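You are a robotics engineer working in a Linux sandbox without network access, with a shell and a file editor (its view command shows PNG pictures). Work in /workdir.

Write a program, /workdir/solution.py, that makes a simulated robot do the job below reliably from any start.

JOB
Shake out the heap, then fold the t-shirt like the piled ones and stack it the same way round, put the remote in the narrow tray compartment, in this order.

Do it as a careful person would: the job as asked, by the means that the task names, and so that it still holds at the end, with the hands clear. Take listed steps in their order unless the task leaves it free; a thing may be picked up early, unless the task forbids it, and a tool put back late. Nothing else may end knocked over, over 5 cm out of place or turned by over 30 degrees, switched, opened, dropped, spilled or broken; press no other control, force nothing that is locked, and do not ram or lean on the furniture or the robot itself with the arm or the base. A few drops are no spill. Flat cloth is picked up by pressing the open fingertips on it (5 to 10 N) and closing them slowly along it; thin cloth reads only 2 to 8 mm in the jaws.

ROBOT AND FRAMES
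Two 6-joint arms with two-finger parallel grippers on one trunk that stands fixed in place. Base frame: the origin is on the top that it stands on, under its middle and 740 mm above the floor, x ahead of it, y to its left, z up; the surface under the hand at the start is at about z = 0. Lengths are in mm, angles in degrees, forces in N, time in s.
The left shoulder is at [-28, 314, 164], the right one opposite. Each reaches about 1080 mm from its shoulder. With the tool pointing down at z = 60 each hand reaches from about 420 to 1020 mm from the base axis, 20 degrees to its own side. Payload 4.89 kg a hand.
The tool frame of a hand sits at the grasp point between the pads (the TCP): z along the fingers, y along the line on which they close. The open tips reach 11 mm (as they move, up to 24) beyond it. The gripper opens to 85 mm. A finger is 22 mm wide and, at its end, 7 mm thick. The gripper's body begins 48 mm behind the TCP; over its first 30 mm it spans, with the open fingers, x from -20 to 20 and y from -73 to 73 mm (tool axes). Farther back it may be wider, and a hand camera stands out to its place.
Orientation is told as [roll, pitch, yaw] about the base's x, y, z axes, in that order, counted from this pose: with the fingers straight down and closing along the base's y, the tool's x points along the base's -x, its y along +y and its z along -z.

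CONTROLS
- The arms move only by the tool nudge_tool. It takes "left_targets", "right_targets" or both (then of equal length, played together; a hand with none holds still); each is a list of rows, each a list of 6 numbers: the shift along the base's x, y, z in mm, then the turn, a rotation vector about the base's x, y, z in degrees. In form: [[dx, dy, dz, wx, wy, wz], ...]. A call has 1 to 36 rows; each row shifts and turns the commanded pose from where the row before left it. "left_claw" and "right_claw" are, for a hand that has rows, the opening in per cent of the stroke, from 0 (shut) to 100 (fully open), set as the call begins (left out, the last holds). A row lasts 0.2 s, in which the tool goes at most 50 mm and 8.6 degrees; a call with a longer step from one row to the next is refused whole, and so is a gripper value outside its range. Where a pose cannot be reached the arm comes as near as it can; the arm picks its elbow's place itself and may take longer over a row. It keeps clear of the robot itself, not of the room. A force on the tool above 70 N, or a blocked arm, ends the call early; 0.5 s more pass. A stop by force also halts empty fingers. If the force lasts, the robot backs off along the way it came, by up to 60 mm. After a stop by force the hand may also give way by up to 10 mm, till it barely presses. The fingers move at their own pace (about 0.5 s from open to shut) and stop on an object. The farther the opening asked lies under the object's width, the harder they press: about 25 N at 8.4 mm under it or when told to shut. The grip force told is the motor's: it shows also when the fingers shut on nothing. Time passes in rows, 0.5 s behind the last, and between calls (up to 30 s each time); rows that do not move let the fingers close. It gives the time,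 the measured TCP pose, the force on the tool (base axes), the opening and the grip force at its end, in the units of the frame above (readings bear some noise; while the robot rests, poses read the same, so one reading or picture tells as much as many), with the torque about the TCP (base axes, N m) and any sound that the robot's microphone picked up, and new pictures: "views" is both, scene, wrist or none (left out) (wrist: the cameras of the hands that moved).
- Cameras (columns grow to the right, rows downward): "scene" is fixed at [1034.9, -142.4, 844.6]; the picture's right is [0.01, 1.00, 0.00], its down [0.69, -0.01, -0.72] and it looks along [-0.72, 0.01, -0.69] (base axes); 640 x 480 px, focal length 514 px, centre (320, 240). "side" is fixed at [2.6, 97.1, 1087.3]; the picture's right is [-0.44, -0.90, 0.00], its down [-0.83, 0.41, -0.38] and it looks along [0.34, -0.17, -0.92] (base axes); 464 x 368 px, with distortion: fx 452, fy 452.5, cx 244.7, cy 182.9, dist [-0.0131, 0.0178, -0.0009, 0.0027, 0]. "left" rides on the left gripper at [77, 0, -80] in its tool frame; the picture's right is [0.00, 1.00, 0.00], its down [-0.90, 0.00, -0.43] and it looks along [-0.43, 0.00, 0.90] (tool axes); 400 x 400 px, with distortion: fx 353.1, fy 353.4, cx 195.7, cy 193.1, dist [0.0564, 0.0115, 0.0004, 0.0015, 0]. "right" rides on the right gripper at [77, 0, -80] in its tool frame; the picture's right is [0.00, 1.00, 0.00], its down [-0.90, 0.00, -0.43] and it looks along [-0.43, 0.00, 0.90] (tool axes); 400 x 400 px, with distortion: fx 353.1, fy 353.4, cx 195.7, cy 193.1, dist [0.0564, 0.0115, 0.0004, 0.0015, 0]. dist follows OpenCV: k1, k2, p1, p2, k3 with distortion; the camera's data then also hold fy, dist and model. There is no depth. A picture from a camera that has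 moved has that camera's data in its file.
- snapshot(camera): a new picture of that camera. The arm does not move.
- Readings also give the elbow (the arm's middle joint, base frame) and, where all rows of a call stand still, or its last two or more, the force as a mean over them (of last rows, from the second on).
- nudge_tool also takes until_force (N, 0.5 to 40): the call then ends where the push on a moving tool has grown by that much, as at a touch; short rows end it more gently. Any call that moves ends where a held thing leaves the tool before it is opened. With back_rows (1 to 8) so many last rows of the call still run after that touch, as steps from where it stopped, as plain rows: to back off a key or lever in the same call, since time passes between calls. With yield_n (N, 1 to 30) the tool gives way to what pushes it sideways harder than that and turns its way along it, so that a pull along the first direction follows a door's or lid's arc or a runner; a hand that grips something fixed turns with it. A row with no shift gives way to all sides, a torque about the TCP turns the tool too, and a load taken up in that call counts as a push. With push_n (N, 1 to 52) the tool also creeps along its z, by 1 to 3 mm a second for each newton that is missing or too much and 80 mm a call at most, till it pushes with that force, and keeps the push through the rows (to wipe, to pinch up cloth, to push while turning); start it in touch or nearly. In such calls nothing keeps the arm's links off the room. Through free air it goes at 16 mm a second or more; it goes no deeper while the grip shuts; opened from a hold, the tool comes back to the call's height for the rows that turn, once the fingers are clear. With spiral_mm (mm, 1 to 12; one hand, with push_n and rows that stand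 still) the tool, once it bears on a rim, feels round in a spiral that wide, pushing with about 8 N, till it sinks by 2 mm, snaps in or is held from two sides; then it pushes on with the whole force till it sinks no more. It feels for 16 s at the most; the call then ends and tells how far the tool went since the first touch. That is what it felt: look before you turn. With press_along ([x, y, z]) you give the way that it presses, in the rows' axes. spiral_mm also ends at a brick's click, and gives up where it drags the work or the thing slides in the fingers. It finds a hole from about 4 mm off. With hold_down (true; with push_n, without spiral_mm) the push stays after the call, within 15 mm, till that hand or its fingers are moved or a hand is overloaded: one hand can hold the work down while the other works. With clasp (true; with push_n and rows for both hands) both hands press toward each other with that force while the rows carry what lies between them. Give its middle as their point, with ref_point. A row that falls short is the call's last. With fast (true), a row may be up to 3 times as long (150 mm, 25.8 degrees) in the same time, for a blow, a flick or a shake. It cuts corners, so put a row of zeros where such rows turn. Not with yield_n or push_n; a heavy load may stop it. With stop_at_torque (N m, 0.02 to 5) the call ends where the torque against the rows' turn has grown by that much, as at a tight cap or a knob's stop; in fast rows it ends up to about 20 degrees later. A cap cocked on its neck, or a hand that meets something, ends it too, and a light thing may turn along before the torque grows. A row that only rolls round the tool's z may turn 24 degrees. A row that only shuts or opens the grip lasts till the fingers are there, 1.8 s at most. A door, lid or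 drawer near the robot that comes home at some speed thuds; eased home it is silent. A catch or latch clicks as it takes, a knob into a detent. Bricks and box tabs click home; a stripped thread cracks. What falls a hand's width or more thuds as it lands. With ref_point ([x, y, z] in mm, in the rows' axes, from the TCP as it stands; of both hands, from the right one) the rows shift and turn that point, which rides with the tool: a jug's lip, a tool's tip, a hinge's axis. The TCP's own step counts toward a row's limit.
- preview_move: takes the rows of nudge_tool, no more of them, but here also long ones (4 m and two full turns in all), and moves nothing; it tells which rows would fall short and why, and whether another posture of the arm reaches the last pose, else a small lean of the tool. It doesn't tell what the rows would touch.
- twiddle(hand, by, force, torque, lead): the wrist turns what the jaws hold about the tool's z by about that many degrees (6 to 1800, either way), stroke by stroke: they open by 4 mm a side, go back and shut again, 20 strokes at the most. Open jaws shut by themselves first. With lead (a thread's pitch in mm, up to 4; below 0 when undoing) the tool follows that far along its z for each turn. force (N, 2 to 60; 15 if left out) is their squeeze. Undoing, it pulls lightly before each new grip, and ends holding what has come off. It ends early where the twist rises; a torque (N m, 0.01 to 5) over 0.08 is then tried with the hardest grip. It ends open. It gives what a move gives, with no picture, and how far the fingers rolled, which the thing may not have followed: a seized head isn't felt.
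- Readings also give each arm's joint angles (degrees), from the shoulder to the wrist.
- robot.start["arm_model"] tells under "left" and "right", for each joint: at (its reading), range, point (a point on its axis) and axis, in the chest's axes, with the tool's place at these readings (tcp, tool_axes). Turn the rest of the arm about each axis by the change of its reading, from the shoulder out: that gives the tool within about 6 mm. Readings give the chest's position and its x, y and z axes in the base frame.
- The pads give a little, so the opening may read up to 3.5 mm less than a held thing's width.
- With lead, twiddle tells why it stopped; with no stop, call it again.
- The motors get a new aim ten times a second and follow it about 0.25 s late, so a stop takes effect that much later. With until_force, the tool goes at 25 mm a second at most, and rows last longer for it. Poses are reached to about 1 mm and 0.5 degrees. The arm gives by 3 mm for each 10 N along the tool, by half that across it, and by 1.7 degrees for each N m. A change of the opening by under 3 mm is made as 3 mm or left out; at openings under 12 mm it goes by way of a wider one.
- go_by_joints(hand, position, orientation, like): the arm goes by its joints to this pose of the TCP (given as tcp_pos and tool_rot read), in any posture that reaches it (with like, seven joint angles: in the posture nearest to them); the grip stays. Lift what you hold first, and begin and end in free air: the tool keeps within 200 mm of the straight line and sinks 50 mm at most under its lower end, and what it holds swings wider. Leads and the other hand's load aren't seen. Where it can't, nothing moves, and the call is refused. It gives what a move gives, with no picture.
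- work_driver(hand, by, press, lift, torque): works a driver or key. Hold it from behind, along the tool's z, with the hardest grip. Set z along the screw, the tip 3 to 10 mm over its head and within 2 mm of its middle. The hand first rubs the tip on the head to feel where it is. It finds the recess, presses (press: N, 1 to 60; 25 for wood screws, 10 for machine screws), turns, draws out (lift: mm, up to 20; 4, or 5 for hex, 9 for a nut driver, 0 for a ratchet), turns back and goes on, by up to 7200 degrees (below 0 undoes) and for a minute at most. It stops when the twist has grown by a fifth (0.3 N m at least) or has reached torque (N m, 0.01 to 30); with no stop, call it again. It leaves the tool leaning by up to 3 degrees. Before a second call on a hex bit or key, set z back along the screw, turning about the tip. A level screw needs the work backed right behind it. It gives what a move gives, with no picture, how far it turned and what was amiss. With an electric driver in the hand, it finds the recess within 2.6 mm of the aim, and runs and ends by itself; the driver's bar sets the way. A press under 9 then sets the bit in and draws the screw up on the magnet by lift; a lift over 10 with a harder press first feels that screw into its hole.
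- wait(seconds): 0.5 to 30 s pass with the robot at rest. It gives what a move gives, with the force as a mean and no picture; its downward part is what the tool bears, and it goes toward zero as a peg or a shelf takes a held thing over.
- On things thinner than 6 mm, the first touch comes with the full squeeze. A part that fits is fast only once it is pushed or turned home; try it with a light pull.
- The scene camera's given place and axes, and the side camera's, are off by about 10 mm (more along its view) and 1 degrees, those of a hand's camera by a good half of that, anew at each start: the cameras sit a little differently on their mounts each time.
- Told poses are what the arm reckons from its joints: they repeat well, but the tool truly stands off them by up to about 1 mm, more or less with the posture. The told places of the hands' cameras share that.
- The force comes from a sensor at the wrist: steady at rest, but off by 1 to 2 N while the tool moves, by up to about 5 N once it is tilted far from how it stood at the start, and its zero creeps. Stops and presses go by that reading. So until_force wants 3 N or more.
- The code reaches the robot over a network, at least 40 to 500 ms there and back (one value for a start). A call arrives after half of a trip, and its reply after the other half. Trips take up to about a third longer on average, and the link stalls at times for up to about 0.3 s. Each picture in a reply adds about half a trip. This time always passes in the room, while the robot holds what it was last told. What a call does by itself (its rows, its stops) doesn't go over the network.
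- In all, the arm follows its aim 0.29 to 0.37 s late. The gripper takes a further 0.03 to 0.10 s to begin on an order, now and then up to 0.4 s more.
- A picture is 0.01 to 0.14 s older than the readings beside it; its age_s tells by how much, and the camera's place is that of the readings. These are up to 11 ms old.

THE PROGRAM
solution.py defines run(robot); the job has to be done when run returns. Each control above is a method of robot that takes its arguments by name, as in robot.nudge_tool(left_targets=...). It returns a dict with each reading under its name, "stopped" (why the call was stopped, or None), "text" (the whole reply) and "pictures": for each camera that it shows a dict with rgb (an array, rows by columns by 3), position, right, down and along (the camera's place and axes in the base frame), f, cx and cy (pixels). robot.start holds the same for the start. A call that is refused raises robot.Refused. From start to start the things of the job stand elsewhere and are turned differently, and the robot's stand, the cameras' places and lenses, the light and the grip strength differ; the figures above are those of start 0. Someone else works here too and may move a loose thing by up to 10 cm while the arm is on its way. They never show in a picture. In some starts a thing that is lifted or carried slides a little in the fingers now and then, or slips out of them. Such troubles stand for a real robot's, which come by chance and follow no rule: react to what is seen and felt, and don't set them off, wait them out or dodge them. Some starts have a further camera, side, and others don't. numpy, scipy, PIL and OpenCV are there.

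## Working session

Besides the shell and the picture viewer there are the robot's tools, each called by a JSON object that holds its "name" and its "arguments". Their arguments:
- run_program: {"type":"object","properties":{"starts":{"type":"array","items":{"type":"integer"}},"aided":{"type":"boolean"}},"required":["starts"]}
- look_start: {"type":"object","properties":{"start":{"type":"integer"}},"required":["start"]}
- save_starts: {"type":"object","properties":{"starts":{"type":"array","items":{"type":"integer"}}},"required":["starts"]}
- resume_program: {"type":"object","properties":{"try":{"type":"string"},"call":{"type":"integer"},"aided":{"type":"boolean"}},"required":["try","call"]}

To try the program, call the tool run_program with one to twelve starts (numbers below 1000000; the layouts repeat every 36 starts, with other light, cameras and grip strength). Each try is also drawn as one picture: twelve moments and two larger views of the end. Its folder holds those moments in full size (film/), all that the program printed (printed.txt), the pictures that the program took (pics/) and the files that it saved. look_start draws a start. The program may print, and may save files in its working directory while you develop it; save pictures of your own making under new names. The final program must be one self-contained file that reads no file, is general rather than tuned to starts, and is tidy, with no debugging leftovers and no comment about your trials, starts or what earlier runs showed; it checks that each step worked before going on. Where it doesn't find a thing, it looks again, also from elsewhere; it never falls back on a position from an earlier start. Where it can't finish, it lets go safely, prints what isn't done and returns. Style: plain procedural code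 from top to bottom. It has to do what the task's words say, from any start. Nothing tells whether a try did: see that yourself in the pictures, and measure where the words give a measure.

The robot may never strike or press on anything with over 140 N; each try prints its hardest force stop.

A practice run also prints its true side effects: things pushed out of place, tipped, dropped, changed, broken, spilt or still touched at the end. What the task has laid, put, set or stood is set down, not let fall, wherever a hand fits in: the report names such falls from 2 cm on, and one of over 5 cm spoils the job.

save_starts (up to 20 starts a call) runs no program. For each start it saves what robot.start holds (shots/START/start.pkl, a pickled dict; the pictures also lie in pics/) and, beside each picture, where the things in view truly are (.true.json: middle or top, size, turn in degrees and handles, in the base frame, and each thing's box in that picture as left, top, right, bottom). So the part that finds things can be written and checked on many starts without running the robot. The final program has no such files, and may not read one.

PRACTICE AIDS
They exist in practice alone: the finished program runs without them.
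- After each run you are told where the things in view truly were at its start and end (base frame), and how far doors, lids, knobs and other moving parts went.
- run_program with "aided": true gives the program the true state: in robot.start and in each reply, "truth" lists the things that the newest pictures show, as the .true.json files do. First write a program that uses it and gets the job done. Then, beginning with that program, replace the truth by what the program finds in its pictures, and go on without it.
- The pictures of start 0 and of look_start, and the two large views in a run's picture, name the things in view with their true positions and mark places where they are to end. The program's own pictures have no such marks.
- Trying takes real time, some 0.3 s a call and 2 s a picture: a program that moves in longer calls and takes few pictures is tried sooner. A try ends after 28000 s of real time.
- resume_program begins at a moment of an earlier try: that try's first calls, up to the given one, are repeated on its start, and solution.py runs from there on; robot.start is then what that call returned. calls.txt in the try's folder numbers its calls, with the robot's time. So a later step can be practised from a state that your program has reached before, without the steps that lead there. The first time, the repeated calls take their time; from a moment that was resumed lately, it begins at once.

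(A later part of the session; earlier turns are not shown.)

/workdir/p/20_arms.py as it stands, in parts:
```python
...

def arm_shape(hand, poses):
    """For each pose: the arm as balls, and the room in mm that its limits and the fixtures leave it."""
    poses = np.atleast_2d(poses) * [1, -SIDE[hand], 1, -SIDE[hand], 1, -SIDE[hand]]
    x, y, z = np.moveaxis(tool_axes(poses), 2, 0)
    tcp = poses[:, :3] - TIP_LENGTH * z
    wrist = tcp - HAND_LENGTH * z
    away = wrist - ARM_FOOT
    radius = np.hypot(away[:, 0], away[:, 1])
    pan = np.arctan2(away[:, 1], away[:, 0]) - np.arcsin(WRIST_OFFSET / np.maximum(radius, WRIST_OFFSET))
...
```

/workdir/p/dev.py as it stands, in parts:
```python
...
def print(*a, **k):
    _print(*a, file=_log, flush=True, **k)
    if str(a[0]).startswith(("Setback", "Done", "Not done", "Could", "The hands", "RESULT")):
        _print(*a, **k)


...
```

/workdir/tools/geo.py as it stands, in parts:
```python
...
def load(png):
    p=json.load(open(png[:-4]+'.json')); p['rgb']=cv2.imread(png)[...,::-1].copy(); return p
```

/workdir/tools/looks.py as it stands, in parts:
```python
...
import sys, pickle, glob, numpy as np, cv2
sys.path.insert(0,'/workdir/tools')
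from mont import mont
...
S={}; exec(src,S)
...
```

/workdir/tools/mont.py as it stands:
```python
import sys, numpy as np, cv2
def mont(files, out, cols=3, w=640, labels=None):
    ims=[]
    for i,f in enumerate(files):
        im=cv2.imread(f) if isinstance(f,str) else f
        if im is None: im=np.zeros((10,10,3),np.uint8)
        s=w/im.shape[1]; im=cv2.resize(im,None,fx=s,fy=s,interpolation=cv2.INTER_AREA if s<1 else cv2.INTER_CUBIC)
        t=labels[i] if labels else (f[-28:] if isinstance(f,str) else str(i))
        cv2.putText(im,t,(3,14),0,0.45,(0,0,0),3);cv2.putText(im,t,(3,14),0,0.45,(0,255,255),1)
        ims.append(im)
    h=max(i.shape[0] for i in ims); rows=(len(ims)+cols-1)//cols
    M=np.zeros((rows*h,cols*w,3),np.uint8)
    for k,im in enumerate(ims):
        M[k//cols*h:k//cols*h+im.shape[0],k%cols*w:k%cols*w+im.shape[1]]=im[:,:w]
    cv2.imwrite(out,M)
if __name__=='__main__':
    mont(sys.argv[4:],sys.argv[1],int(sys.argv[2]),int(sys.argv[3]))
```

View /workdir/viz/a.png

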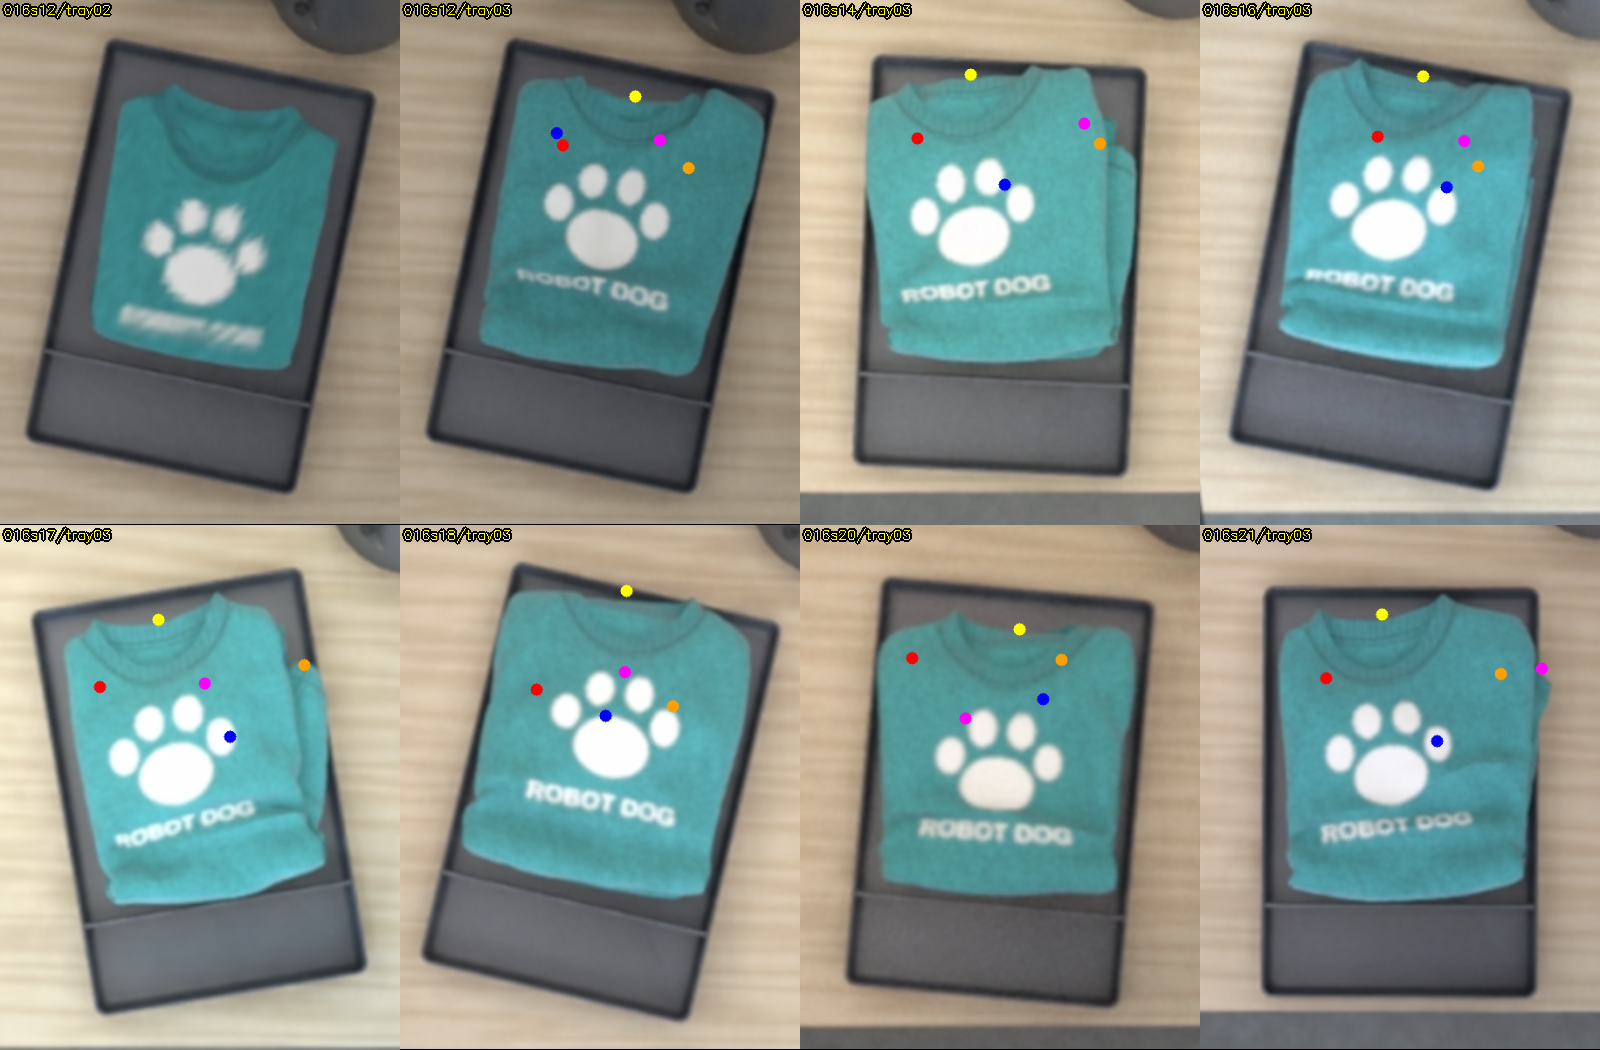

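```bash
cd /workdir && echo == 15; grep -B3 -A4 "Setback" runs/016_start15/log.txt | cut -c1-220 | head -24; echo == 19;  grep -A3 "Setback" runs/016_start19/log.txt | cut -c1-220 | head -16; echo == 18; grep -A22 "TRAY c=1[3-9]" runs/016_start18/log.txt | tail -32 | cut -c1-220; echo == 21; grep -B3 -A5 "left the tool" runs/016_start21/log.txt | cut -c1-220 | head -30; ls runs/016_start22/pics | head -4
```

```text
== 15
      own [[477, -367, 2], [202, -337, 5], [224, 10, 22], [566, -56, -51]] neck [375, 57, 2] open 0.9 top 26.0
      area 133540 print 0
      hem (array([ 332., -356.,   84.]), 1.0) HOLD ('hem', [190, -324], [481, -358])
Setback in folding and stacking the shirt: a move fell short: out of reach
  let go         c=99 t=243 w=1230 | l [189, -330, 77, 83, 7, 23] F=[1, -1, 0] o=36.5 g=0 | r [481, -364, 57, 84, 2, 24] F=[0, -1, 0] o=36.5 g=0 | 
      follow < travel < pinch < shake_and_lay < shake_out < do_shirt < run
  LOOK 7         c=103 t=252 w=1242 | l [449, 470, 280, -20, 0, 0] F=[0, 0, 0] o=43.2 g=0 | r [450, -166, 458, 0, 25, 0] F=[0, 0, -3] o=85.3 g=0 | 
      own [[477, -367, 2], [202, -337, 5], [224, 10, 22], [566, -56, -51]] neck [375, 57, 2] open 0.9 top 26.0
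      area 133548 print 0
      hem (array([ 332., -356.,   84.]), 1.0) HOLD ('hem', [190, -325], [481, -358])
Setback in folding and stacking the shirt: a move fell short: out of reach
  let go         c=104 t=258 w=1251 | l [189, -331, 86, 83, 8, 24] F=[0, 0, 1] o=36.5 g=0 | r [481, -364, 44, 83, 3, 24] F=[0, -1, 0] o=36.0 g=0 | 
      follow < travel < pinch < shake_and_lay < shake_out < do_shirt < run
  LOOK 8         c=108 t=267 w=1261 | l [449, 470, 280, -20, 0, 0] F=[0, -1, 0] o=43.2 g=0 | r [451, -165, 458, 0, 25, 0] F=[0, 0, -2] o=85.3 g=0 | 
      own [[477, -367, 2], [202, -337, 5], [224, 10, 22], [566, -56, -51]] neck [375, 57, 2] open 0.9 top 26.0
      area 133536 print 0
      hem (array([ 332., -356.,   84.]), 1.0) HOLD ('hem', [190, -325], [481, -358])
Setback in folding and stacking the shirt: a move fell short: out of reach
  let go         c=109 t=273 w=1268 | l [189, -331, 81, 84, 8, 23] F=[0, -1, 1] o=36.5 g=0 | r [480, -364, 44, 83, 3, 24] F=[0, -1, 0] o=36.5 g=0 | 
      follow < travel < pinch < shake_and_lay < shake_out < do_shirt < run
  LOOK 9         c=113 t=282 w=1280 | l [451, 470, 281, -20, 0, 0] F=[0, 0, 0] o=43.2 g=0 | r [451, -165, 458, 1, 25, 0] F=[0, 0, -3] o=85.3 g=0 | 
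      own [[477, -367, 2], [202, -337, 5], [224, 10, 22], [566, -56, -51]] neck [375, 57, 2] open 0.9 top 26.0
      area 133504 print 0
      hem (array([ 332., -356.,   84.]), 1.0) HOLD ('hem', [190, -325], [481, -358])
== 19
Setback in folding and stacking the shirt: a move fell short: stopped in row 22 (left hand): the arm was blocked (arm near the other arm); the commanded pose is now the measured one
  let go         c=115 t=331 w=1801 | l [185, -316, 125, 71, 12, 21] F=[-1, -1, 0] o=36.1 g=0 | r [443, -406, 125, 71, 8, 31] F=[0, 2, -2] o=36.1 g=0 | stopped in row 22 (left hand): the arm w
      follow < travel < pinch < shake_and_lay < shake_out < do_shirt < run
  LOOK 8         c=119 t=341 w=1815 | l [449, 470, 279, -20, 0, 0] F=[0, -1, 0] o=42.8 g=0 | r [451, -166, 458, 0, 25, 0] F=[0, 0, 0] o=85.1 g=0 | 
--
Setback in folding and stacking the shirt: a move fell short: out of reach
  let go         c=120 t=348 w=1826 | l [183, -326, 97, 72, 12, 26] F=[-2, -2, 0] o=36.1 g=0 | r [443, -409, 105, 72, 7, 31] F=[0, 2, -2] o=36.1 g=0 | 
      follow < travel < pinch < shake_and_lay < shake_out < do_shirt < run
  LOOK 9         c=124 t=358 w=1840 | l [449, 470, 280, -20, 0, 0] F=[0, -1, 0] o=42.8 g=0 | r [451, -165, 457, 0, 25, 0] F=[0, 0, -1] o=84.8 g=0 | 
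--
Setback in folding and stacking the shirt: a move fell short: stopped in row 22 (left hand): the arm was blocked (arm near the other arm); the commanded pose is now the measured one
  let go         c=125 t=364 w=1850 | l [184, -320, 121, 72, 12, 21] F=[-1, -1, 0] o=36.1 g=0 | r [443, -406, 122, 72, 7, 32] F=[1, 3, -2] o=36.1 g=0 | stopped in row 22 (left hand): the arm w
      follow < travel < pinch < shake_and_lay < shake_out < do_shirt < run
  LOOK 10        c=129 t=374 w=1862 | l [450, 470, 280, -20, 0, 0] F=[0, -1, 0] o=42.8 g=0 | r [451, -166, 458, 0, 25, 0] F=[0, 0, 0] o=85.1 g=0 | 
--
Setback in folding and stacking the shirt: the shirt would not lie flat
== 18
Setback in putting the remote in the tray: the arms have no room for a move
  let go         c=181 t=494 w=2116 | l [494, 186, 262, 0, 25, 0] F=[-1, 1, 1] o=85.3 g=0 | r [450, -480, 300, 40, 0, 0] F=[0, 1, 0] o=85.3 g=0 | 
      follow < travel < move_remote < put_remote_away < run
   TRAY c=185 pile [280.5 221.  -11.9] [253. 218.] print [290. 222.] tray [325.  213.6 -13.4] comp [456.3 182.3 -13.4]
      true [('narrow', [458.0, 183.0, 4.0], 77.0)] [([299.0, 217.0, 61.0], [[409.0, 295.0, 63.0], [199.0, 328.0, 35.0], [165.0, 142.0, 36.0], [372.0, 110.0, 77.0]], [168.0, 235.0, 32.0])]
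   REMOTE [458.1 183.3  76.8] [([459.0, 183.0, 17.0], 77.0)]
Setback in putting the remote in the tray: the arms have no room for a move
  let go         c=189 t=508 w=2133 | l [495, 183, 264, 0, 25, 0] F=[-1, 0, 1] o=85.3 g=0 | r [450, -480, 300, 40, 0, 0] F=[0, 1, 0] o=85.3 g=0 | 
      follow < travel < move_remote < put_remote_away < run
   TRAY c=193 pile [280.7 221.2 -11.6] [252. 217.] print [290. 222.] tray [325.  213.1 -13.1] comp [456.4 182.4 -13.1]
      true [('narrow', [458.0, 183.0, 4.0], 77.0)] [([299.0, 217.0, 61.0], [[409.0, 295.0, 63.0], [199.0, 328.0, 35.0], [165.0, 142.0, 36.0], [372.0, 110.0, 77.0]], [168.0, 235.0, 32.0])]
   REMOTE [458.  183.3  76.8] [([459.0, 183.0, 17.0], 77.0)]
Setback in putting the remote in the tray: the arms have no room for a move
  let go         c=197 t=522 w=2151 | l [495, 183, 263, 0, 25, 0] F=[0, 1, 1] o=85.3 g=0 | r [450, -480, 300, 40, 0, 0] F=[0, 0, 0] o=85.3 g=0 | 
      follow < travel < move_remote < put_remote_away < run
   TRAY c=201 pile [280.7 221.2 -11.6] [252. 217.] print [290. 222.] tray [325.  213.1 -13.1] comp [456.5 182.4 -13.1]
      true [('narrow', [458.0, 183.0, 4.0], 77.0)] [([299.0, 217.0, 61.0], [[409.0, 295.0, 63.0], [199.0, 328.0, 35.0], [165.0, 142.0, 36.0], [372.0, 110.0, 77.0]], [168.0, 235.0, 32.0])]
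   REMOTE [458.1 183.3  77. ] [([459.0, 183.0, 17.0], 77.0)]
Setback in putting the remote in the tray: the arms have no room for a move
  let go         c=205 t=536 w=2171 | l [495, 183, 263, 0, 25, 0] F=[0, 0, 1] o=85.3 g=0 | r [450, -481, 300, 40, 0, 0] F=[0, 0, 0] o=85.3 g=0 | 
      follow < travel < move_remote < put_remote_away < run
   TRAY c=209 pile [280.7 221.3 -11.8] [252. 218.] print [291. 222.] tray [325.2 214.1 -13.3] comp [456.6 183.1 -13.3]
      true [('narrow', [458.0, 183.0, 4.0], 77.0)] [([299.0, 217.0, 61.0], [[409.0, 295.0, 63.0], [199.0, 328.0, 35.0], [165.0, 142.0, 36.0], [372.0, 110.0, 77.0]], [168.0, 235.0, 32.0])]
   REMOTE [458.1 183.   77. ] [([459.0, 183.0, 17.0], 77.0)]
Setback in putting the remote in the tray: the arms have no room for a move
  let go         c=213 t=550 w=2191 | l [495, 183, 264, 0, 25, 0] F=[0, 0, 1] o=85.3 g=0 | r [450, -480, 300, 40, 0, 0] F=[-1, 0, 0] o=85.3 g=0 | 
      follow < travel < move_remote < put_remote_away < run
   TRAY c=217 pile [280.5 221.3 -11.6] [253. 217.] print [290. 222.] tray [325.  214.1 -13.1] comp [456.5 183.5 -13.1]
      true [('narrow', [458.0, 183.0, 4.0], 77.0)] [([299.0, 217.0, 61.0], [[409.0, 295.0, 63.0], [199.0, 328.0, 35.0], [165.0, 142.0, 36.0], [372.0, 110.0, 77.0]], [168.0, 235.0, 32.0])]
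   REMOTE [457.8 183.1  76. ] [([459.0, 183.0, 17.0], 77.0)]
Setback in putting the remote in the tray: the arms have no room for a move
  let go         c=221 t=564 w=2212 | l [494, 183, 263, 0, 25, 0] F=[0, 0, 1] o=85.3 g=0 | r [450, -480, 300, 40, 0, 0] F=[0, 0, 0] o=85.3 g=0 | 
== 21
   TRAY c=146 pile [325. 255.   0.] [258. 226.] print [349. 235.] tray [361.  243.   -0.5] comp [496.  241.8  -0.5]
      true [('narrow', [496.0, 242.0, 4.0], 90.0)] [([344.0, 255.0, 60.0], [[438.0, 157.0, 64.0], [431.0, 335.0, 86.0], [222.0, 334.0, 54.0], [236.0, 153.0, 52.0]], [223.0, 229.0, 47.0])]
   REMOTE [ 430. -570.   90.] [([429.0, -571.0, 13.0], 90.0)]
Setback in putting the remote in the tray: a move fell short: stopped in row 18 (right hand): the held thing left the tool; the commanded pose is now the measured one
  let go         c=154 t=347 w=1734 | l [450, 470, 280, -20, 0, 0] F=[1, 0, 0] o=85.1 g=0 | r [491, -1, 46, 90, 0, 0] F=[0, 0, 1] o=0.0 g=13 | stopped in row 18 (right hand): the held
      follow < move < move_remote < put_remote_away < run
   TRAY c=158 pile [325.6 257.1   2.8] [257. 227.] print [349. 235.] tray [361.3 243.9  -0.7] comp [496.3 242.3  -0.7]
      true [('narrow', [496.0, 242.0, 4.0], 90.0)] [([344.0, 255.0, 60.0], [[438.0, 157.0, 64.0], [431.0, 335.0, 86.0], [222.0, 334.0, 54.0], [236.0, 153.0, 52.0]], [223.0, 229.0, 47.0])]
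   REMOTE [491.2 -55.7 100.3] [([491.0, -56.0, 13.0], 100.0)]
Setback in putting the remote in the tray: a move fell short: stopped in row 6 (right hand): the held thing left the tool; the commanded pose is now the measured one
  let go         c=170 t=377 w=1782 | l [450, 470, 280, -20, 0, 0] F=[0, 0, 1] o=85.1 g=0 | r [495, 55, 45, 92, 0, 0] F=[0, 0, 0] o=0.0 g=19 | stopped in row 6 (right hand): the held 
      follow < move < move_remote < put_remote_away < run
   TRAY c=174 pile [325.7 257.1   2.7] [257. 227.] print [349. 236.] tray [ 3.614e+02  2.439e+02 -3.000e-01] comp [ 4.964e+02  2.432e+02 -3.000e-01]
      true [('narrow', [496.0, 242.0, 4.0], 90.0)] [([344.0, 255.0, 60.0], [[438.0, 157.0, 64.0], [431.0, 335.0, 86.0], [222.0, 334.0, 54.0], [236.0, 153.0, 52.0]], [223.0, 229.0, 47.0])]
   REMOTE [5.108e+02 5.000e-01 9.920e+01] [([510.0, 0.0, 13.0], 99.0)]
000_left.json
000_left.png
000_right.json
000_right.png
```

```bash
cd /workdir && python3 - <<'EOF'
import pickle,numpy as np
for s in (12,14,16,17,18,20,21):
    d=pickle.load(open(f'runs/016_start{s}/tray03.pkl','rb'))
    for t in d['truth']:
        if s==12 or 'teal' in t['name']: print(s,{k:v for k,v in t.items() if k not in('box',)})
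EOF
python3 tools/mont.py viz/b.png 4 400 $(ls runs/016_start22/pics/*left.png | head -8); ls runs/016_start17/film; cat runs/016_start17/calls.txt | sed -n '115,130p' | cut -c1-200
```

```text
12 {'name': 'teal t-shirt', 'centre': [303.0, 297.0, 60.0], 'corners': [[410.0, 356.0, 75.0], [210.0, 418.0, 50.0], [184.0, 229.0, 56.0], [385.0, 197.0, 74.0]], 'top_z': 84.0, 'own_corners': [[231.0, 259.0, 52.0], [249.0, 360.0, 58.0], [227.0, 337.0, 47.0], [221.0, 254.0, 62.0]], 'lies_open': 0.28, 'neck': [192.0, 317.0, 49.0]}
12 {'name': 'remote', 'centre': [431.0, -571.0, 13.0], 'size': [110.0, 40.0, 25.0], 'yaw': 90.0, 'tilt': 0, 'foot_top_z': [0.0, 25.0]}
12 {'name': 'narrow tray compartment', 'top': [456.0, 261.0, 4.0], 'size': [220.0, 70.0], 'yaw': 78.0}
14 {'name': 'teal t-shirt', 'centre': [327.0, 262.0, 58.0], 'corners': [[422.0, 177.0, 68.0], [414.0, 356.0, 56.0], [202.0, 334.0, 51.0], [226.0, 155.0, 36.0]], 'top_z': 80.0, 'own_corners': [[255.0, 196.0, 57.0], [259.0, 342.0, 51.0], [243.0, 330.0, 49.0], [292.0, 266.0, 57.0]], 'lies_open': 0.31, 'neck': [204.0, 239.0, 45.0]}
16 {'name': 'teal t-shirt', 'centre': [310.0, 252.0, 60.0], 'corners': [[417.0, 319.0, 58.0], [201.0, 351.0, 48.0], [184.0, 177.0, 40.0], [387.0, 153.0, 61.0]], 'top_z': 83.0, 'own_corners': [[235.0, 228.0, 51.0], [259.0, 308.0, 55.0], [239.0, 297.0, 47.0], [276.0, 283.0, 58.0]], 'lies_open': 0.29, 'neck': [187.0, 264.0, 42.0]}
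17 {'name': 'teal t-shirt', 'centre': [315.0, 231.0, 60.0], 'corners': [[418.0, 167.0, 69.0], [386.0, 328.0, 77.0], [184.0, 285.0, 51.0], [212.0, 123.0, 47.0]], 'top_z': 87.0, 'own_corners': [[248.0, 153.0, 50.0], [230.0, 317.0, 60.0], [245.0, 237.0, 55.0], [288.0, 257.0, 50.0]], 'lies_open': 0.29, 'neck': [194.0, 200.0, 47.0]}
18 {'name': 'teal t-shirt', 'centre': [299.0, 217.0, 61.0], 'corners': [[409.0, 295.0, 63.0], [199.0, 328.0, 35.0], [165.0, 142.0, 36.0], [372.0, 110.0, 77.0]], 'top_z': 84.0, 'own_corners': [[247.0, 163.0, 52.0], [260.0, 272.0, 47.0], [233.0, 234.0, 48.0], [268.0, 218.0, 55.0]], 'lies_open': 0.31, 'neck': [168.0, 235.0, 32.0]}
20 {'name': 'teal t-shirt', 'centre': [332.0, 241.0, 59.0], 'corners': [[430.0, 326.0, 67.0], [233.0, 342.0, 69.0], [230.0, 152.0, 61.0], [419.0, 146.0, 62.0]], 'top_z': 84.0, 'own_corners': [[246.0, 170.0, 48.0], [247.0, 290.0, 58.0], [294.0, 213.0, 65.0], [279.0, 275.0, 57.0]], 'lies_open': 0.28, 'neck': [223.0, 256.0, 48.0]}
21 {'name': 'teal t-shirt', 'centre': [344.0, 255.0, 60.0], 'corners': [[438.0, 157.0, 64.0], [431.0, 335.0, 86.0], [222.0, 334.0, 54.0], [236.0, 153.0, 52.0]], 'top_z': 92.0, 'own_corners': [[274.0, 184.0, 47.0], [270.0, 324.0, 50.0], [266.0, 357.0, 47.0], [324.0, 273.0, 50.0]], 'lies_open': 0.31, 'neck': [223.0, 229.0, 47.0]}
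00_0s.png
01_20s.png
02_40s.png
03_68s.png
04_88s.png
05_106s.png
06_130s.png
07_159s.png
08_191s.png
09_243s.png
10_292s.png
11_335s.png
115 267.8 s nudge_tool
116 270.3 s nudge_tool
117 271.2 s nudge_tool
118 276.4 s nudge_tool
119 277.8 s nudge_tool
120 279.2 s nudge_tool
121 280.9 s nudge_tool
122 286.1 s nudge_tool
123 289.2 s nudge_tool
124 291.8 s nudge_tool
125 293.1 s nudge_tool
126 297.2 s nudge_tool
127 298.1 s nudge_tool
128 300.7 s nudge_tool
129 301.5 s nudge_tool
130 303.5 s nudge_tool
```

View /workdir/viz/b.png

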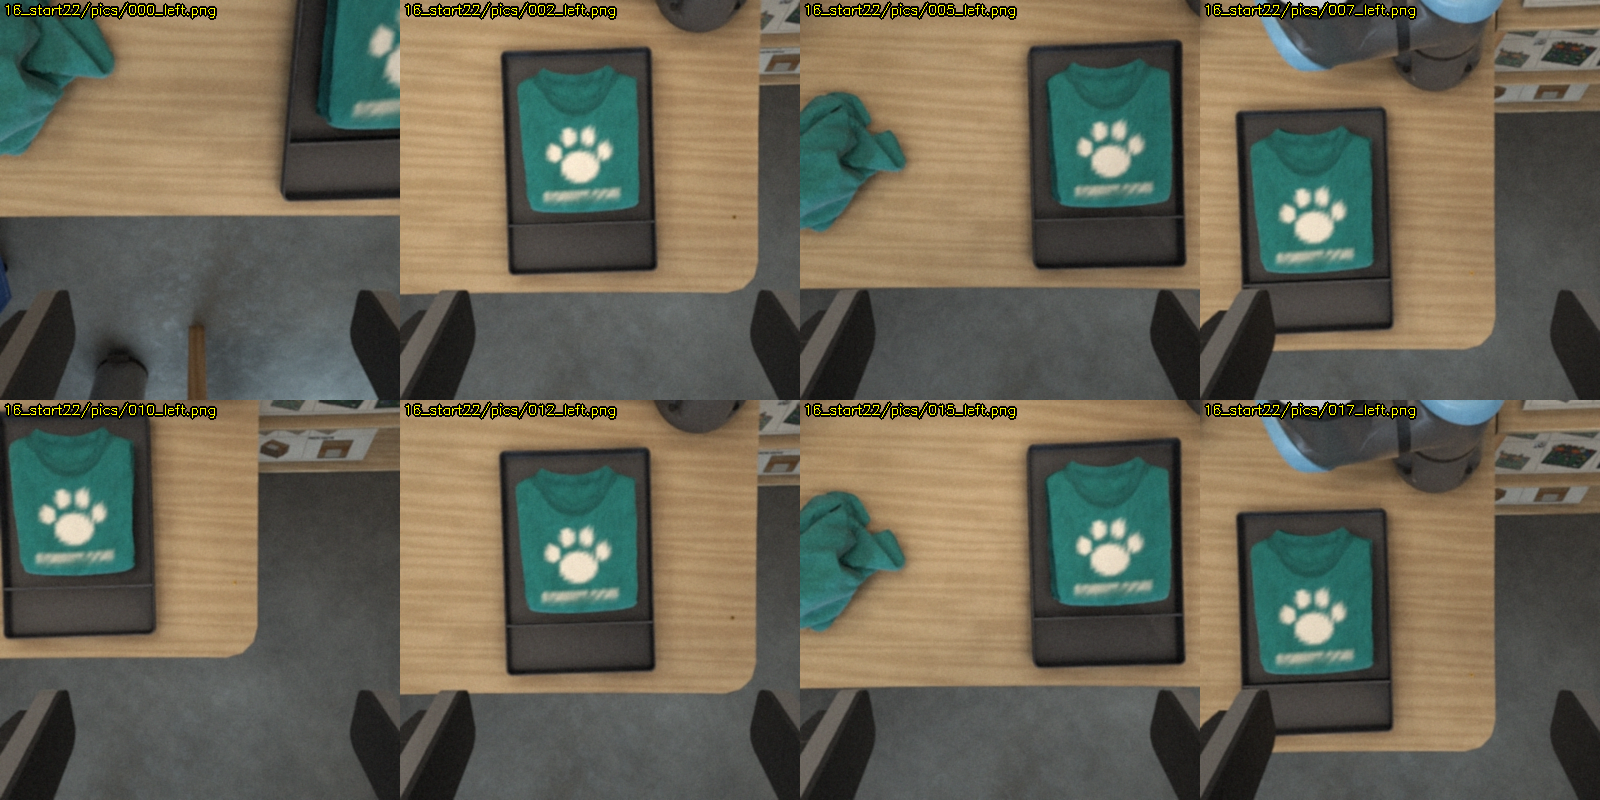

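View /workdir/runs/016_start17/film.png

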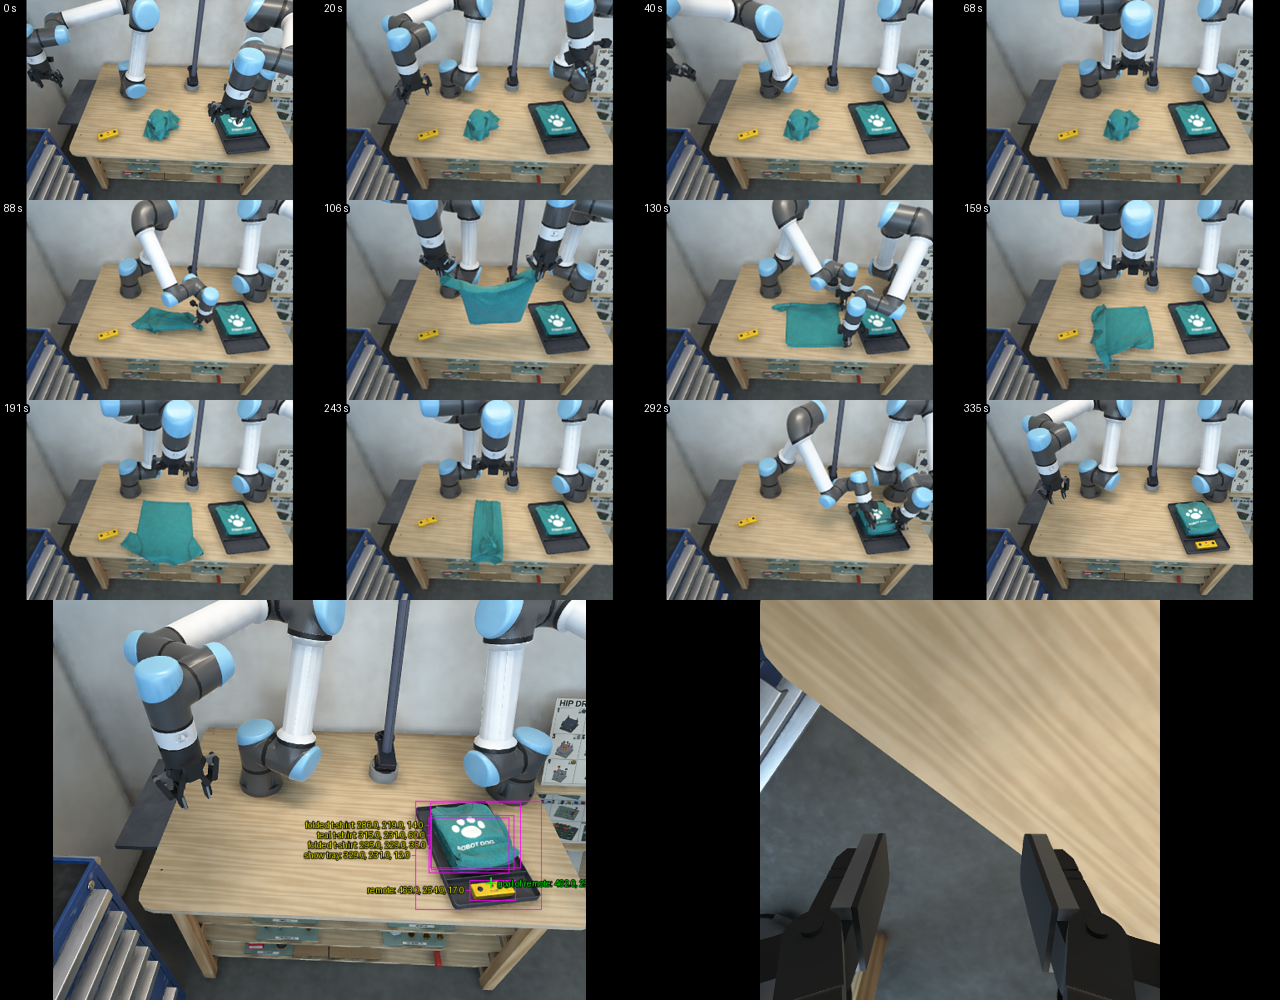

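```bash
cd /workdir && cat > /tmp/w.py <<'EOF'
import sys,glob; sys.path.insert(0,'/workdir/tools')
from looks import *
import geo
S['state']['mount']={'left':np.zeros(6),'right':np.zeros(6)}
for r in sorted(glob.glob('runs/01[36]_start*')):
    f=sorted(glob.glob(r+'/pics/*left.png'))[1]; p=geo.load(f); p['hand']='left'
    for k in('position','right','down','along'): p[k]=np.array(p[k])
    c=S['colours_at'](p,S['GRID'],46); red,green,blue=np.moveaxis(c,-1,0)
    patch,white,whole=[x for x in S['cloth_patches'](p,46) if S['GRID'][x[0]][:,1].mean()>100][0]
    inner=cv2.erode(patch.astype(np.uint8),np.ones((5,5)))>0
    w=inner&(red>2.2*np.median(red[patch])+10); w=cv2.erode(w.astype(np.uint8),np.ones((5,5)))>0
    wood=(red>np.nanpercentile(red,60))&~patch
    print(r[5:],'teal',np.median(c[patch],0).round(),'print',np.median(c[w],0).round(),'%.2f'%np.median(blue[w]/red[w]),'wood',np.median(c[wood],0).round(),np.percentile((blue/red)[wood],[50,90]).round(2))
EOF
python3 /tmp/w.py; cat > /tmp/g.py <<'EOF'
import sys,glob,re; sys.path.insert(0,'/workdir/tools')
from looks import *
names=np.repeat(['base','shoulder','upper','elbow','fore','w1','w2','hand','grip','cam','back','tips'],[c for c,_ in S['LIMBS']])
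out=[]
for f in sorted(glob.glob('runs/016_start*/log.txt')+glob.glob('runs/013_start*/printed.txt')):
    for l in open(f):
        m=re.findall(r'[lr] (\[[^\]]*\]) F',l)
        if len(m)==2 and 'LOOK' not in l:
            a,b=(S['arm_shape'](h,np.array(eval(x),float))[0][0] for h,x in zip(S['HANDS'],m))
            d=np.linalg.norm(a[:,None]-b,axis=2)-S['RADII'][:,None]-S['RADII']; i,j=np.unravel_index(d.argmin(),d.shape)
            out.append((round(d.min()),f[5:16],l[2:14],names[i],names[j],*m))
for o in sorted(out)[:45]: print(*o)
EOF
python3 /tmp/g.py; sed -n 1,80p tools/dry.py
```

```text
013_start0 teal [ 45. 130. 136.] print [238. 249. 249.] 1.05 wood [179. 164. 136.] [0.76 0.79]
013_start1 teal [ 55. 153. 155.] print [254. 255. 255.] 1.00 wood [205. 184. 151.] [0.73 0.76]
013_start10 teal [ 59. 161. 165.] print [254. 255. 255.] 1.00 wood [212. 190. 159.] [0.74 0.79]
013_start11 teal [ 63. 160. 156.] print [254. 255. 254.] 1.00 wood [227. 191. 150.] [0.66 0.69]
013_start2 teal [ 45. 127. 121.] print [236. 238. 223.] 0.95 wood [178. 157. 120.] [0.67 0.7 ]
013_start3 teal [ 40. 120. 130.] print [220. 228. 231.] 1.05 wood [162. 149. 128.] [0.78 0.81]
013_start4 teal [ 52. 145. 145.] print [253. 254. 253.] 1.00 wood [196. 176. 142.] [0.72 0.75]
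013_start5 teal [ 41. 123. 127.] print [224. 232. 230.] 1.02 wood [168. 153. 127.] [0.76 0.79]
013_start6 teal [ 48. 139. 146.] print [217. 219. 221.] 1.02 wood [187. 174. 150.] [0.8  0.86]
013_start7 teal [ 58. 158. 162.] print [252. 254. 254.] 1.01 wood [214. 191. 158.] [0.74 0.77]
013_start8 teal [ 63. 180. 183.] print [254. 255. 255.] 1.00 wood [228. 217. 180.] [0.78 0.83]
013_start9 teal [ 40. 115. 114.] print [215. 217. 209.] 0.97 wood [170. 150. 118.] [0.7  0.74]
016_start12 teal [ 36. 104. 109.] print [201. 204. 203.] 1.01 wood [158. 139. 113.] [0.73 0.76]
016_start13 teal [ 52. 146. 141.] print [250. 252. 243.] 0.97 wood [196. 175. 136.] [0.69 0.72]
016_start14 teal [ 61. 164. 163.] print [253. 252. 253.] 1.00 wood [225. 200. 161.] [0.72 0.75]
016_start15 teal [ 62. 165. 164.] print [254. 255. 255.] 1.00 wood [224. 198. 160.] [0.7  0.74]
016_start16 teal [ 44. 133. 143.] print [231. 235. 237.] 1.03 wood [178. 166. 144.] [0.81 0.85]
016_start17 teal [ 59. 171. 177.] print [254. 255. 255.] 1.00 wood [219. 207. 175.] [0.8  0.85]
016_start18 teal [ 49. 137. 141.] print [254. 254. 253.] 1.00 wood [191. 169. 140.] [0.74 0.77]
016_start19 teal [ 37. 113. 118.] print [206. 215. 215.] 1.05 wood [149. 137. 114.] [0.77 0.8 ]
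016_start20 teal [ 54. 142. 141.] print [254. 254. 248.] 0.99 wood [199. 169. 135.] [0.68 0.71]
016_start21 teal [ 52. 142. 152.] print [253. 254. 254.] 1.01 wood [200. 175. 152.] [0.75 0.78]
016_start22 teal [ 46. 118. 110.] print [241. 229. 205.] 0.86 wood [176. 146. 107.] [0.61 0.63]
016_start23 teal [ 45. 127. 136.] print [233. 240. 247.] 1.06 wood [184. 165. 143.] [0.78 0.8 ]
17 013_start1/ pinch True   grip back [189, -138, 14, -89, -1, 45] [182, -231, 12, 106, -7, 23]
18 013_start8/ pinch True   grip back [184, -115, 16, -87, -3, 45] [172, -210, 12, 109, -8, 23]
20 013_start0/ release      back back [475, -81, 35, -91, 35, 20] [483, -163, 34, 89, 35, -20]
20 013_start2/ pinch True   grip back [187, -127, 14, -87, -2, 45] [181, -225, 11, 108, -8, 23]
20 013_start7/ pinch True   grip back [168, -121, 15, -92, 2, 45] [167, -218, 13, 103, -6, 24]
21 016_start14 pinch True   back shoulder [151, -294, 8, -181, 35, 0] [465, -387, 9, 15, 34, 9]
24 016_start17 pinch True   back shoulder [155, -300, 8, -197, 33, -10] [472, -396, 8, 13, 34, 8]
25 016_start19 let go       grip shoulder [183, -326, 97, 72, 12, 26] [443, -409, 105, 72, 7, 31]
28 013_start7/ pinch True   back shoulder [156, -308, 10, -182, 35, -1] [426, -398, 10, 13, 44, 10]
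29 016_start17 pinch True   back back [165, -112, 11, -90, 0, 45] [161, -223, 9, 90, 0, 24]
29 016_start18 pinch True   back hand [167, -138, 12, -102, 10, 44] [174, -270, 10, 108, -11, 33]
30 013_start8/ pinch True   back shoulder [157, -289, 9, -180, 35, 0] [435, -380, 10, 15, 44, 11]
30 016_start21 pinch True   back shoulder [157, -302, 8, -178, 35, 1] [477, -390, 8, 16, 33, 10]
31 016_start12 pinch True   back shoulder [155, -304, 9, -182, 35, -1] [509, -358, 8, 14, 23, 5]
31 016_start15 let go       grip shoulder [189, -330, 77, 83, 7, 23] [481, -364, 57, 84, 2, 24]
32 016_start15 let go       grip shoulder [189, -330, 84, 84, 8, 23] [481, -363, 43, 84, 3, 24]
32 016_start15 let go       grip shoulder [189, -331, 81, 84, 8, 23] [480, -364, 44, 83, 3, 24]
32 016_start15 let go       grip shoulder [189, -331, 86, 83, 8, 24] [481, -364, 44, 83, 3, 24]
32 016_start15 pinch True   hand upper [193, -355, 6, 89, 0, 24] [465, -359, 7, 89, 0, 24]
33 013_start1/ release      back back [467, -133, 34, -88, 34, 21] [478, -225, 35, 106, 35, -19]
33 013_start5/ pinch True   hand w2 [173, -299, 9, -178, 35, 1] [480, -365, 4, 2, 12, 0]
33 016_start19 let go       grip shoulder [184, -320, 121, 72, 12, 21] [443, -406, 122, 72, 7, 32]
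33 016_start19 let go       grip shoulder [185, -316, 125, 71, 12, 21] [443, -406, 125, 71, 8, 31]
34 016_start20 pinch True   back shoulder [157, -310, 10, -182, 45, -1] [476, -401, 4, -2, 12, 0]
35 016_start14 pinch True   back back [165, -118, 11, -87, -2, 45] [166, -236, 9, 93, -1, 24]
35 016_start16 pinch True   back back [162, -119, 10, -88, -2, 45] [165, -237, 8, 92, -1, 24]
35 016_start18 pinch True   back shoulder [168, -328, 9, -178, 35, 2] [454, -389, 8, 3, 24, 1]
36 013_start7/ release      back back [453, -132, 34, -92, 36, 18] [449, -228, 35, 103, 34, -21]
36 013_start8/ release      back back [468, -98, 35, -86, 34, 22] [492, -191, 34, 109, 36, -18]
36 016_start12 pinch True   grip back [167, -121, 12, -91, 1, 45] [168, -240, 8, 89, 0, 24]
37 016_start18 pinch True   cam base [183, -366, 9, 85, 3, 35] [460, -390, 9, 85, 4, 35]
38 013_start0/ pinch True   back back [197, -78, 14, -90, 0, 45] [188, -160, 4, 89, 0, 0]
38 013_start3/ pinch True   cam base [185, -338, 7, 87, 1, 24] [477, -277, 4, 102, -3, 12]
38 016_start17 release      back back [539, -112, 29, -90, 45, 18] [544, -224, 29, 90, 45, -18]
39 013_start2/ pinch True   back shoulder [179, -297, 10, -177, 35, 2] [467, -379, 6, 3, 24, 1]
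39 013_start2/ release      back back [495, -110, 35, -87, 34, 22] [511, -207, 35, 108, 36, -18]
39 016_start20 pinch True   grip back [158, -128, 11, -90, 0, 45] [163, -245, 9, 75, 6, 23]
40 016_start19 pinch True   cam shoulder [181, -280, 8, 78, 5, 23] [431, -333, 6, 78, 5, 23]
41 013_start0/ pinch True   hand w2 [171, -246, 11, -182, 35, -1] [492, -295, 4, -2, 12, -1]
41 013_start2/ pinch True   back back [367, -103, 9, -89, 0, 12] [374, -210, 11, 91, 0, -24]
42 013_start3/ pinch True   back shoulder [171, -281, 8, -177, 35, 2] [449, -335, 8, 3, 24, 1]
42 016_start16 pinch True   back shoulder [158, -307, 10, -180, 45, 0] [472, -384, 6, 0, 24, 0]
42 016_start21 pinch True   back back [169, -125, 11, -86, -3, 45] [168, -245, 8, 79, 5, 23]
43 016_start14 release      back back [531, -97, 28, -87, 44, 20] [544, -215, 28, 94, 46, -15]
44 016_start12 release      back back [536, -127, 29, -91, 45, 17] [531, -247, 29, 89, 45, -18]
"""Kinematic dry run of solution.py: reports unreachable rows and small gaps."""
import sys,pickle,json,os
G={}; exec(open('/workdir/src/base.py').read()+open('/workdir/src/kin.py').read(),G)
import numpy as np
from scipy.spatial.transform import Rotation
class Robot:
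    class Refused(Exception): pass
    def __init__(s,start=0,poses=None,truth=None,lim=15):
        d=pickle.load(open(f'/workdir/shots/{start}/start.pkl','rb')); s.d=d; s.lim=lim
        G['S']['arms']=d['arm_model'];G['S']['chest']=np.array(d['chest position'])
        s.q={h:np.array(d[h+'_joint angles'])[G['JOINTS']] for h in('left','right')}
        s.o={'left':85,'right':85}; s.t=0; s.n=0; s.truth=truth
        for h,(p,r) in (poses or {}).items():
            _,_,p0,r0=G['arm_chain'](h,s.q[h]); w=Rotation.from_matrix(r@r0.T).as_rotvec()
            for i in range(1,11): s.q[h]=G['joints_for'](h,p0+(np.array(p)-p0)*i/10,Rotation.from_rotvec(w*i/10).as_matrix()@r0,s.q[h])
        s.start=s.reply()
    def reply(s):
        r=dict(s.d); r['t']=s.t
        for h,q in s.q.items():
            _,_,p,R=G['arm_chain'](h,q)
            r[h+'_tcp_pos']=p.round(1).tolist(); r[h+'_tool_rot']=Rotation.from_matrix(R@G['DOWN']).as_euler('xyz',degrees=True).round(1).tolist()
            r[h+'_opening']=max(s.o[h],4.0); r[h+'_joint angles']=list(np.insert(q,2,0)); r[h+'_grip_force']=25.0*(s.o[h]==0)
        if s.truth: r['truth']=s.truth
        return r
    def snapshot(s,camera): return s.reply()
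    def wait(s,seconds): s.t+=seconds; return s.reply()
    def nudge_tool(s,**a):
        s.n+=1
        rows={h:a[h+'_targets'] for h in s.q if a.get(h+'_targets')}
        cur={h:G['arm_chain'](h,s.q[h])[2:] for h in rows}; worst={}; stopped=None
        for h in rows:
            if a.get(h+'_claw') is not None: s.o[h]=a[h+'_claw']*0.85
        n=len(list(rows.values())[0]); assert 1<=n<=36; k=3 if a.get('fast') else 1
        for i in range(n):
            for h in rows:
                row=np.array(rows[h][i]); assert np.linalg.norm(row[:3])<=50*k and np.linalg.norm(row[3:])<=8.6*k,(s.n,row)
                cur[h]=(cur[h][0]+row[:3],Rotation.from_rotvec(row[3:],degrees=True).as_matrix()@cur[h][1])
                q=G['joints_for'](h,*cur[h],s.q[h])
                if q is None: worst.setdefault(h+' unreachable',(-99,cur[h][0].round()))
                else: s.q[h]=q
            b={h:G['arm_balls'](h,s.q[h],s.o[h]) for h in s.q}
            g={h+' '+k2:(v,h) for h in rows for k2,v in G['room_gaps'](b[h]).items()}; g['arms']=(G['gap'](b['left'],b['right']),list(rows)[0])
            for k2,(v,h) in g.items():
                if v<s.lim and v<worst.get(k2,(99,))[0]: worst[k2]=(round(float(v)),cur[h][0].round())
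            if a.get('until_force') and i>=1 and min(c[0][2] for c in cur.values())>200: stopped='the force on the tool changed by as much as was asked'; break
        s.t+=0.2*n+0.8
        if worst: print('  !! call',s.n,worst)
        r=s.reply(); r['stopped']=stopped; return r
```

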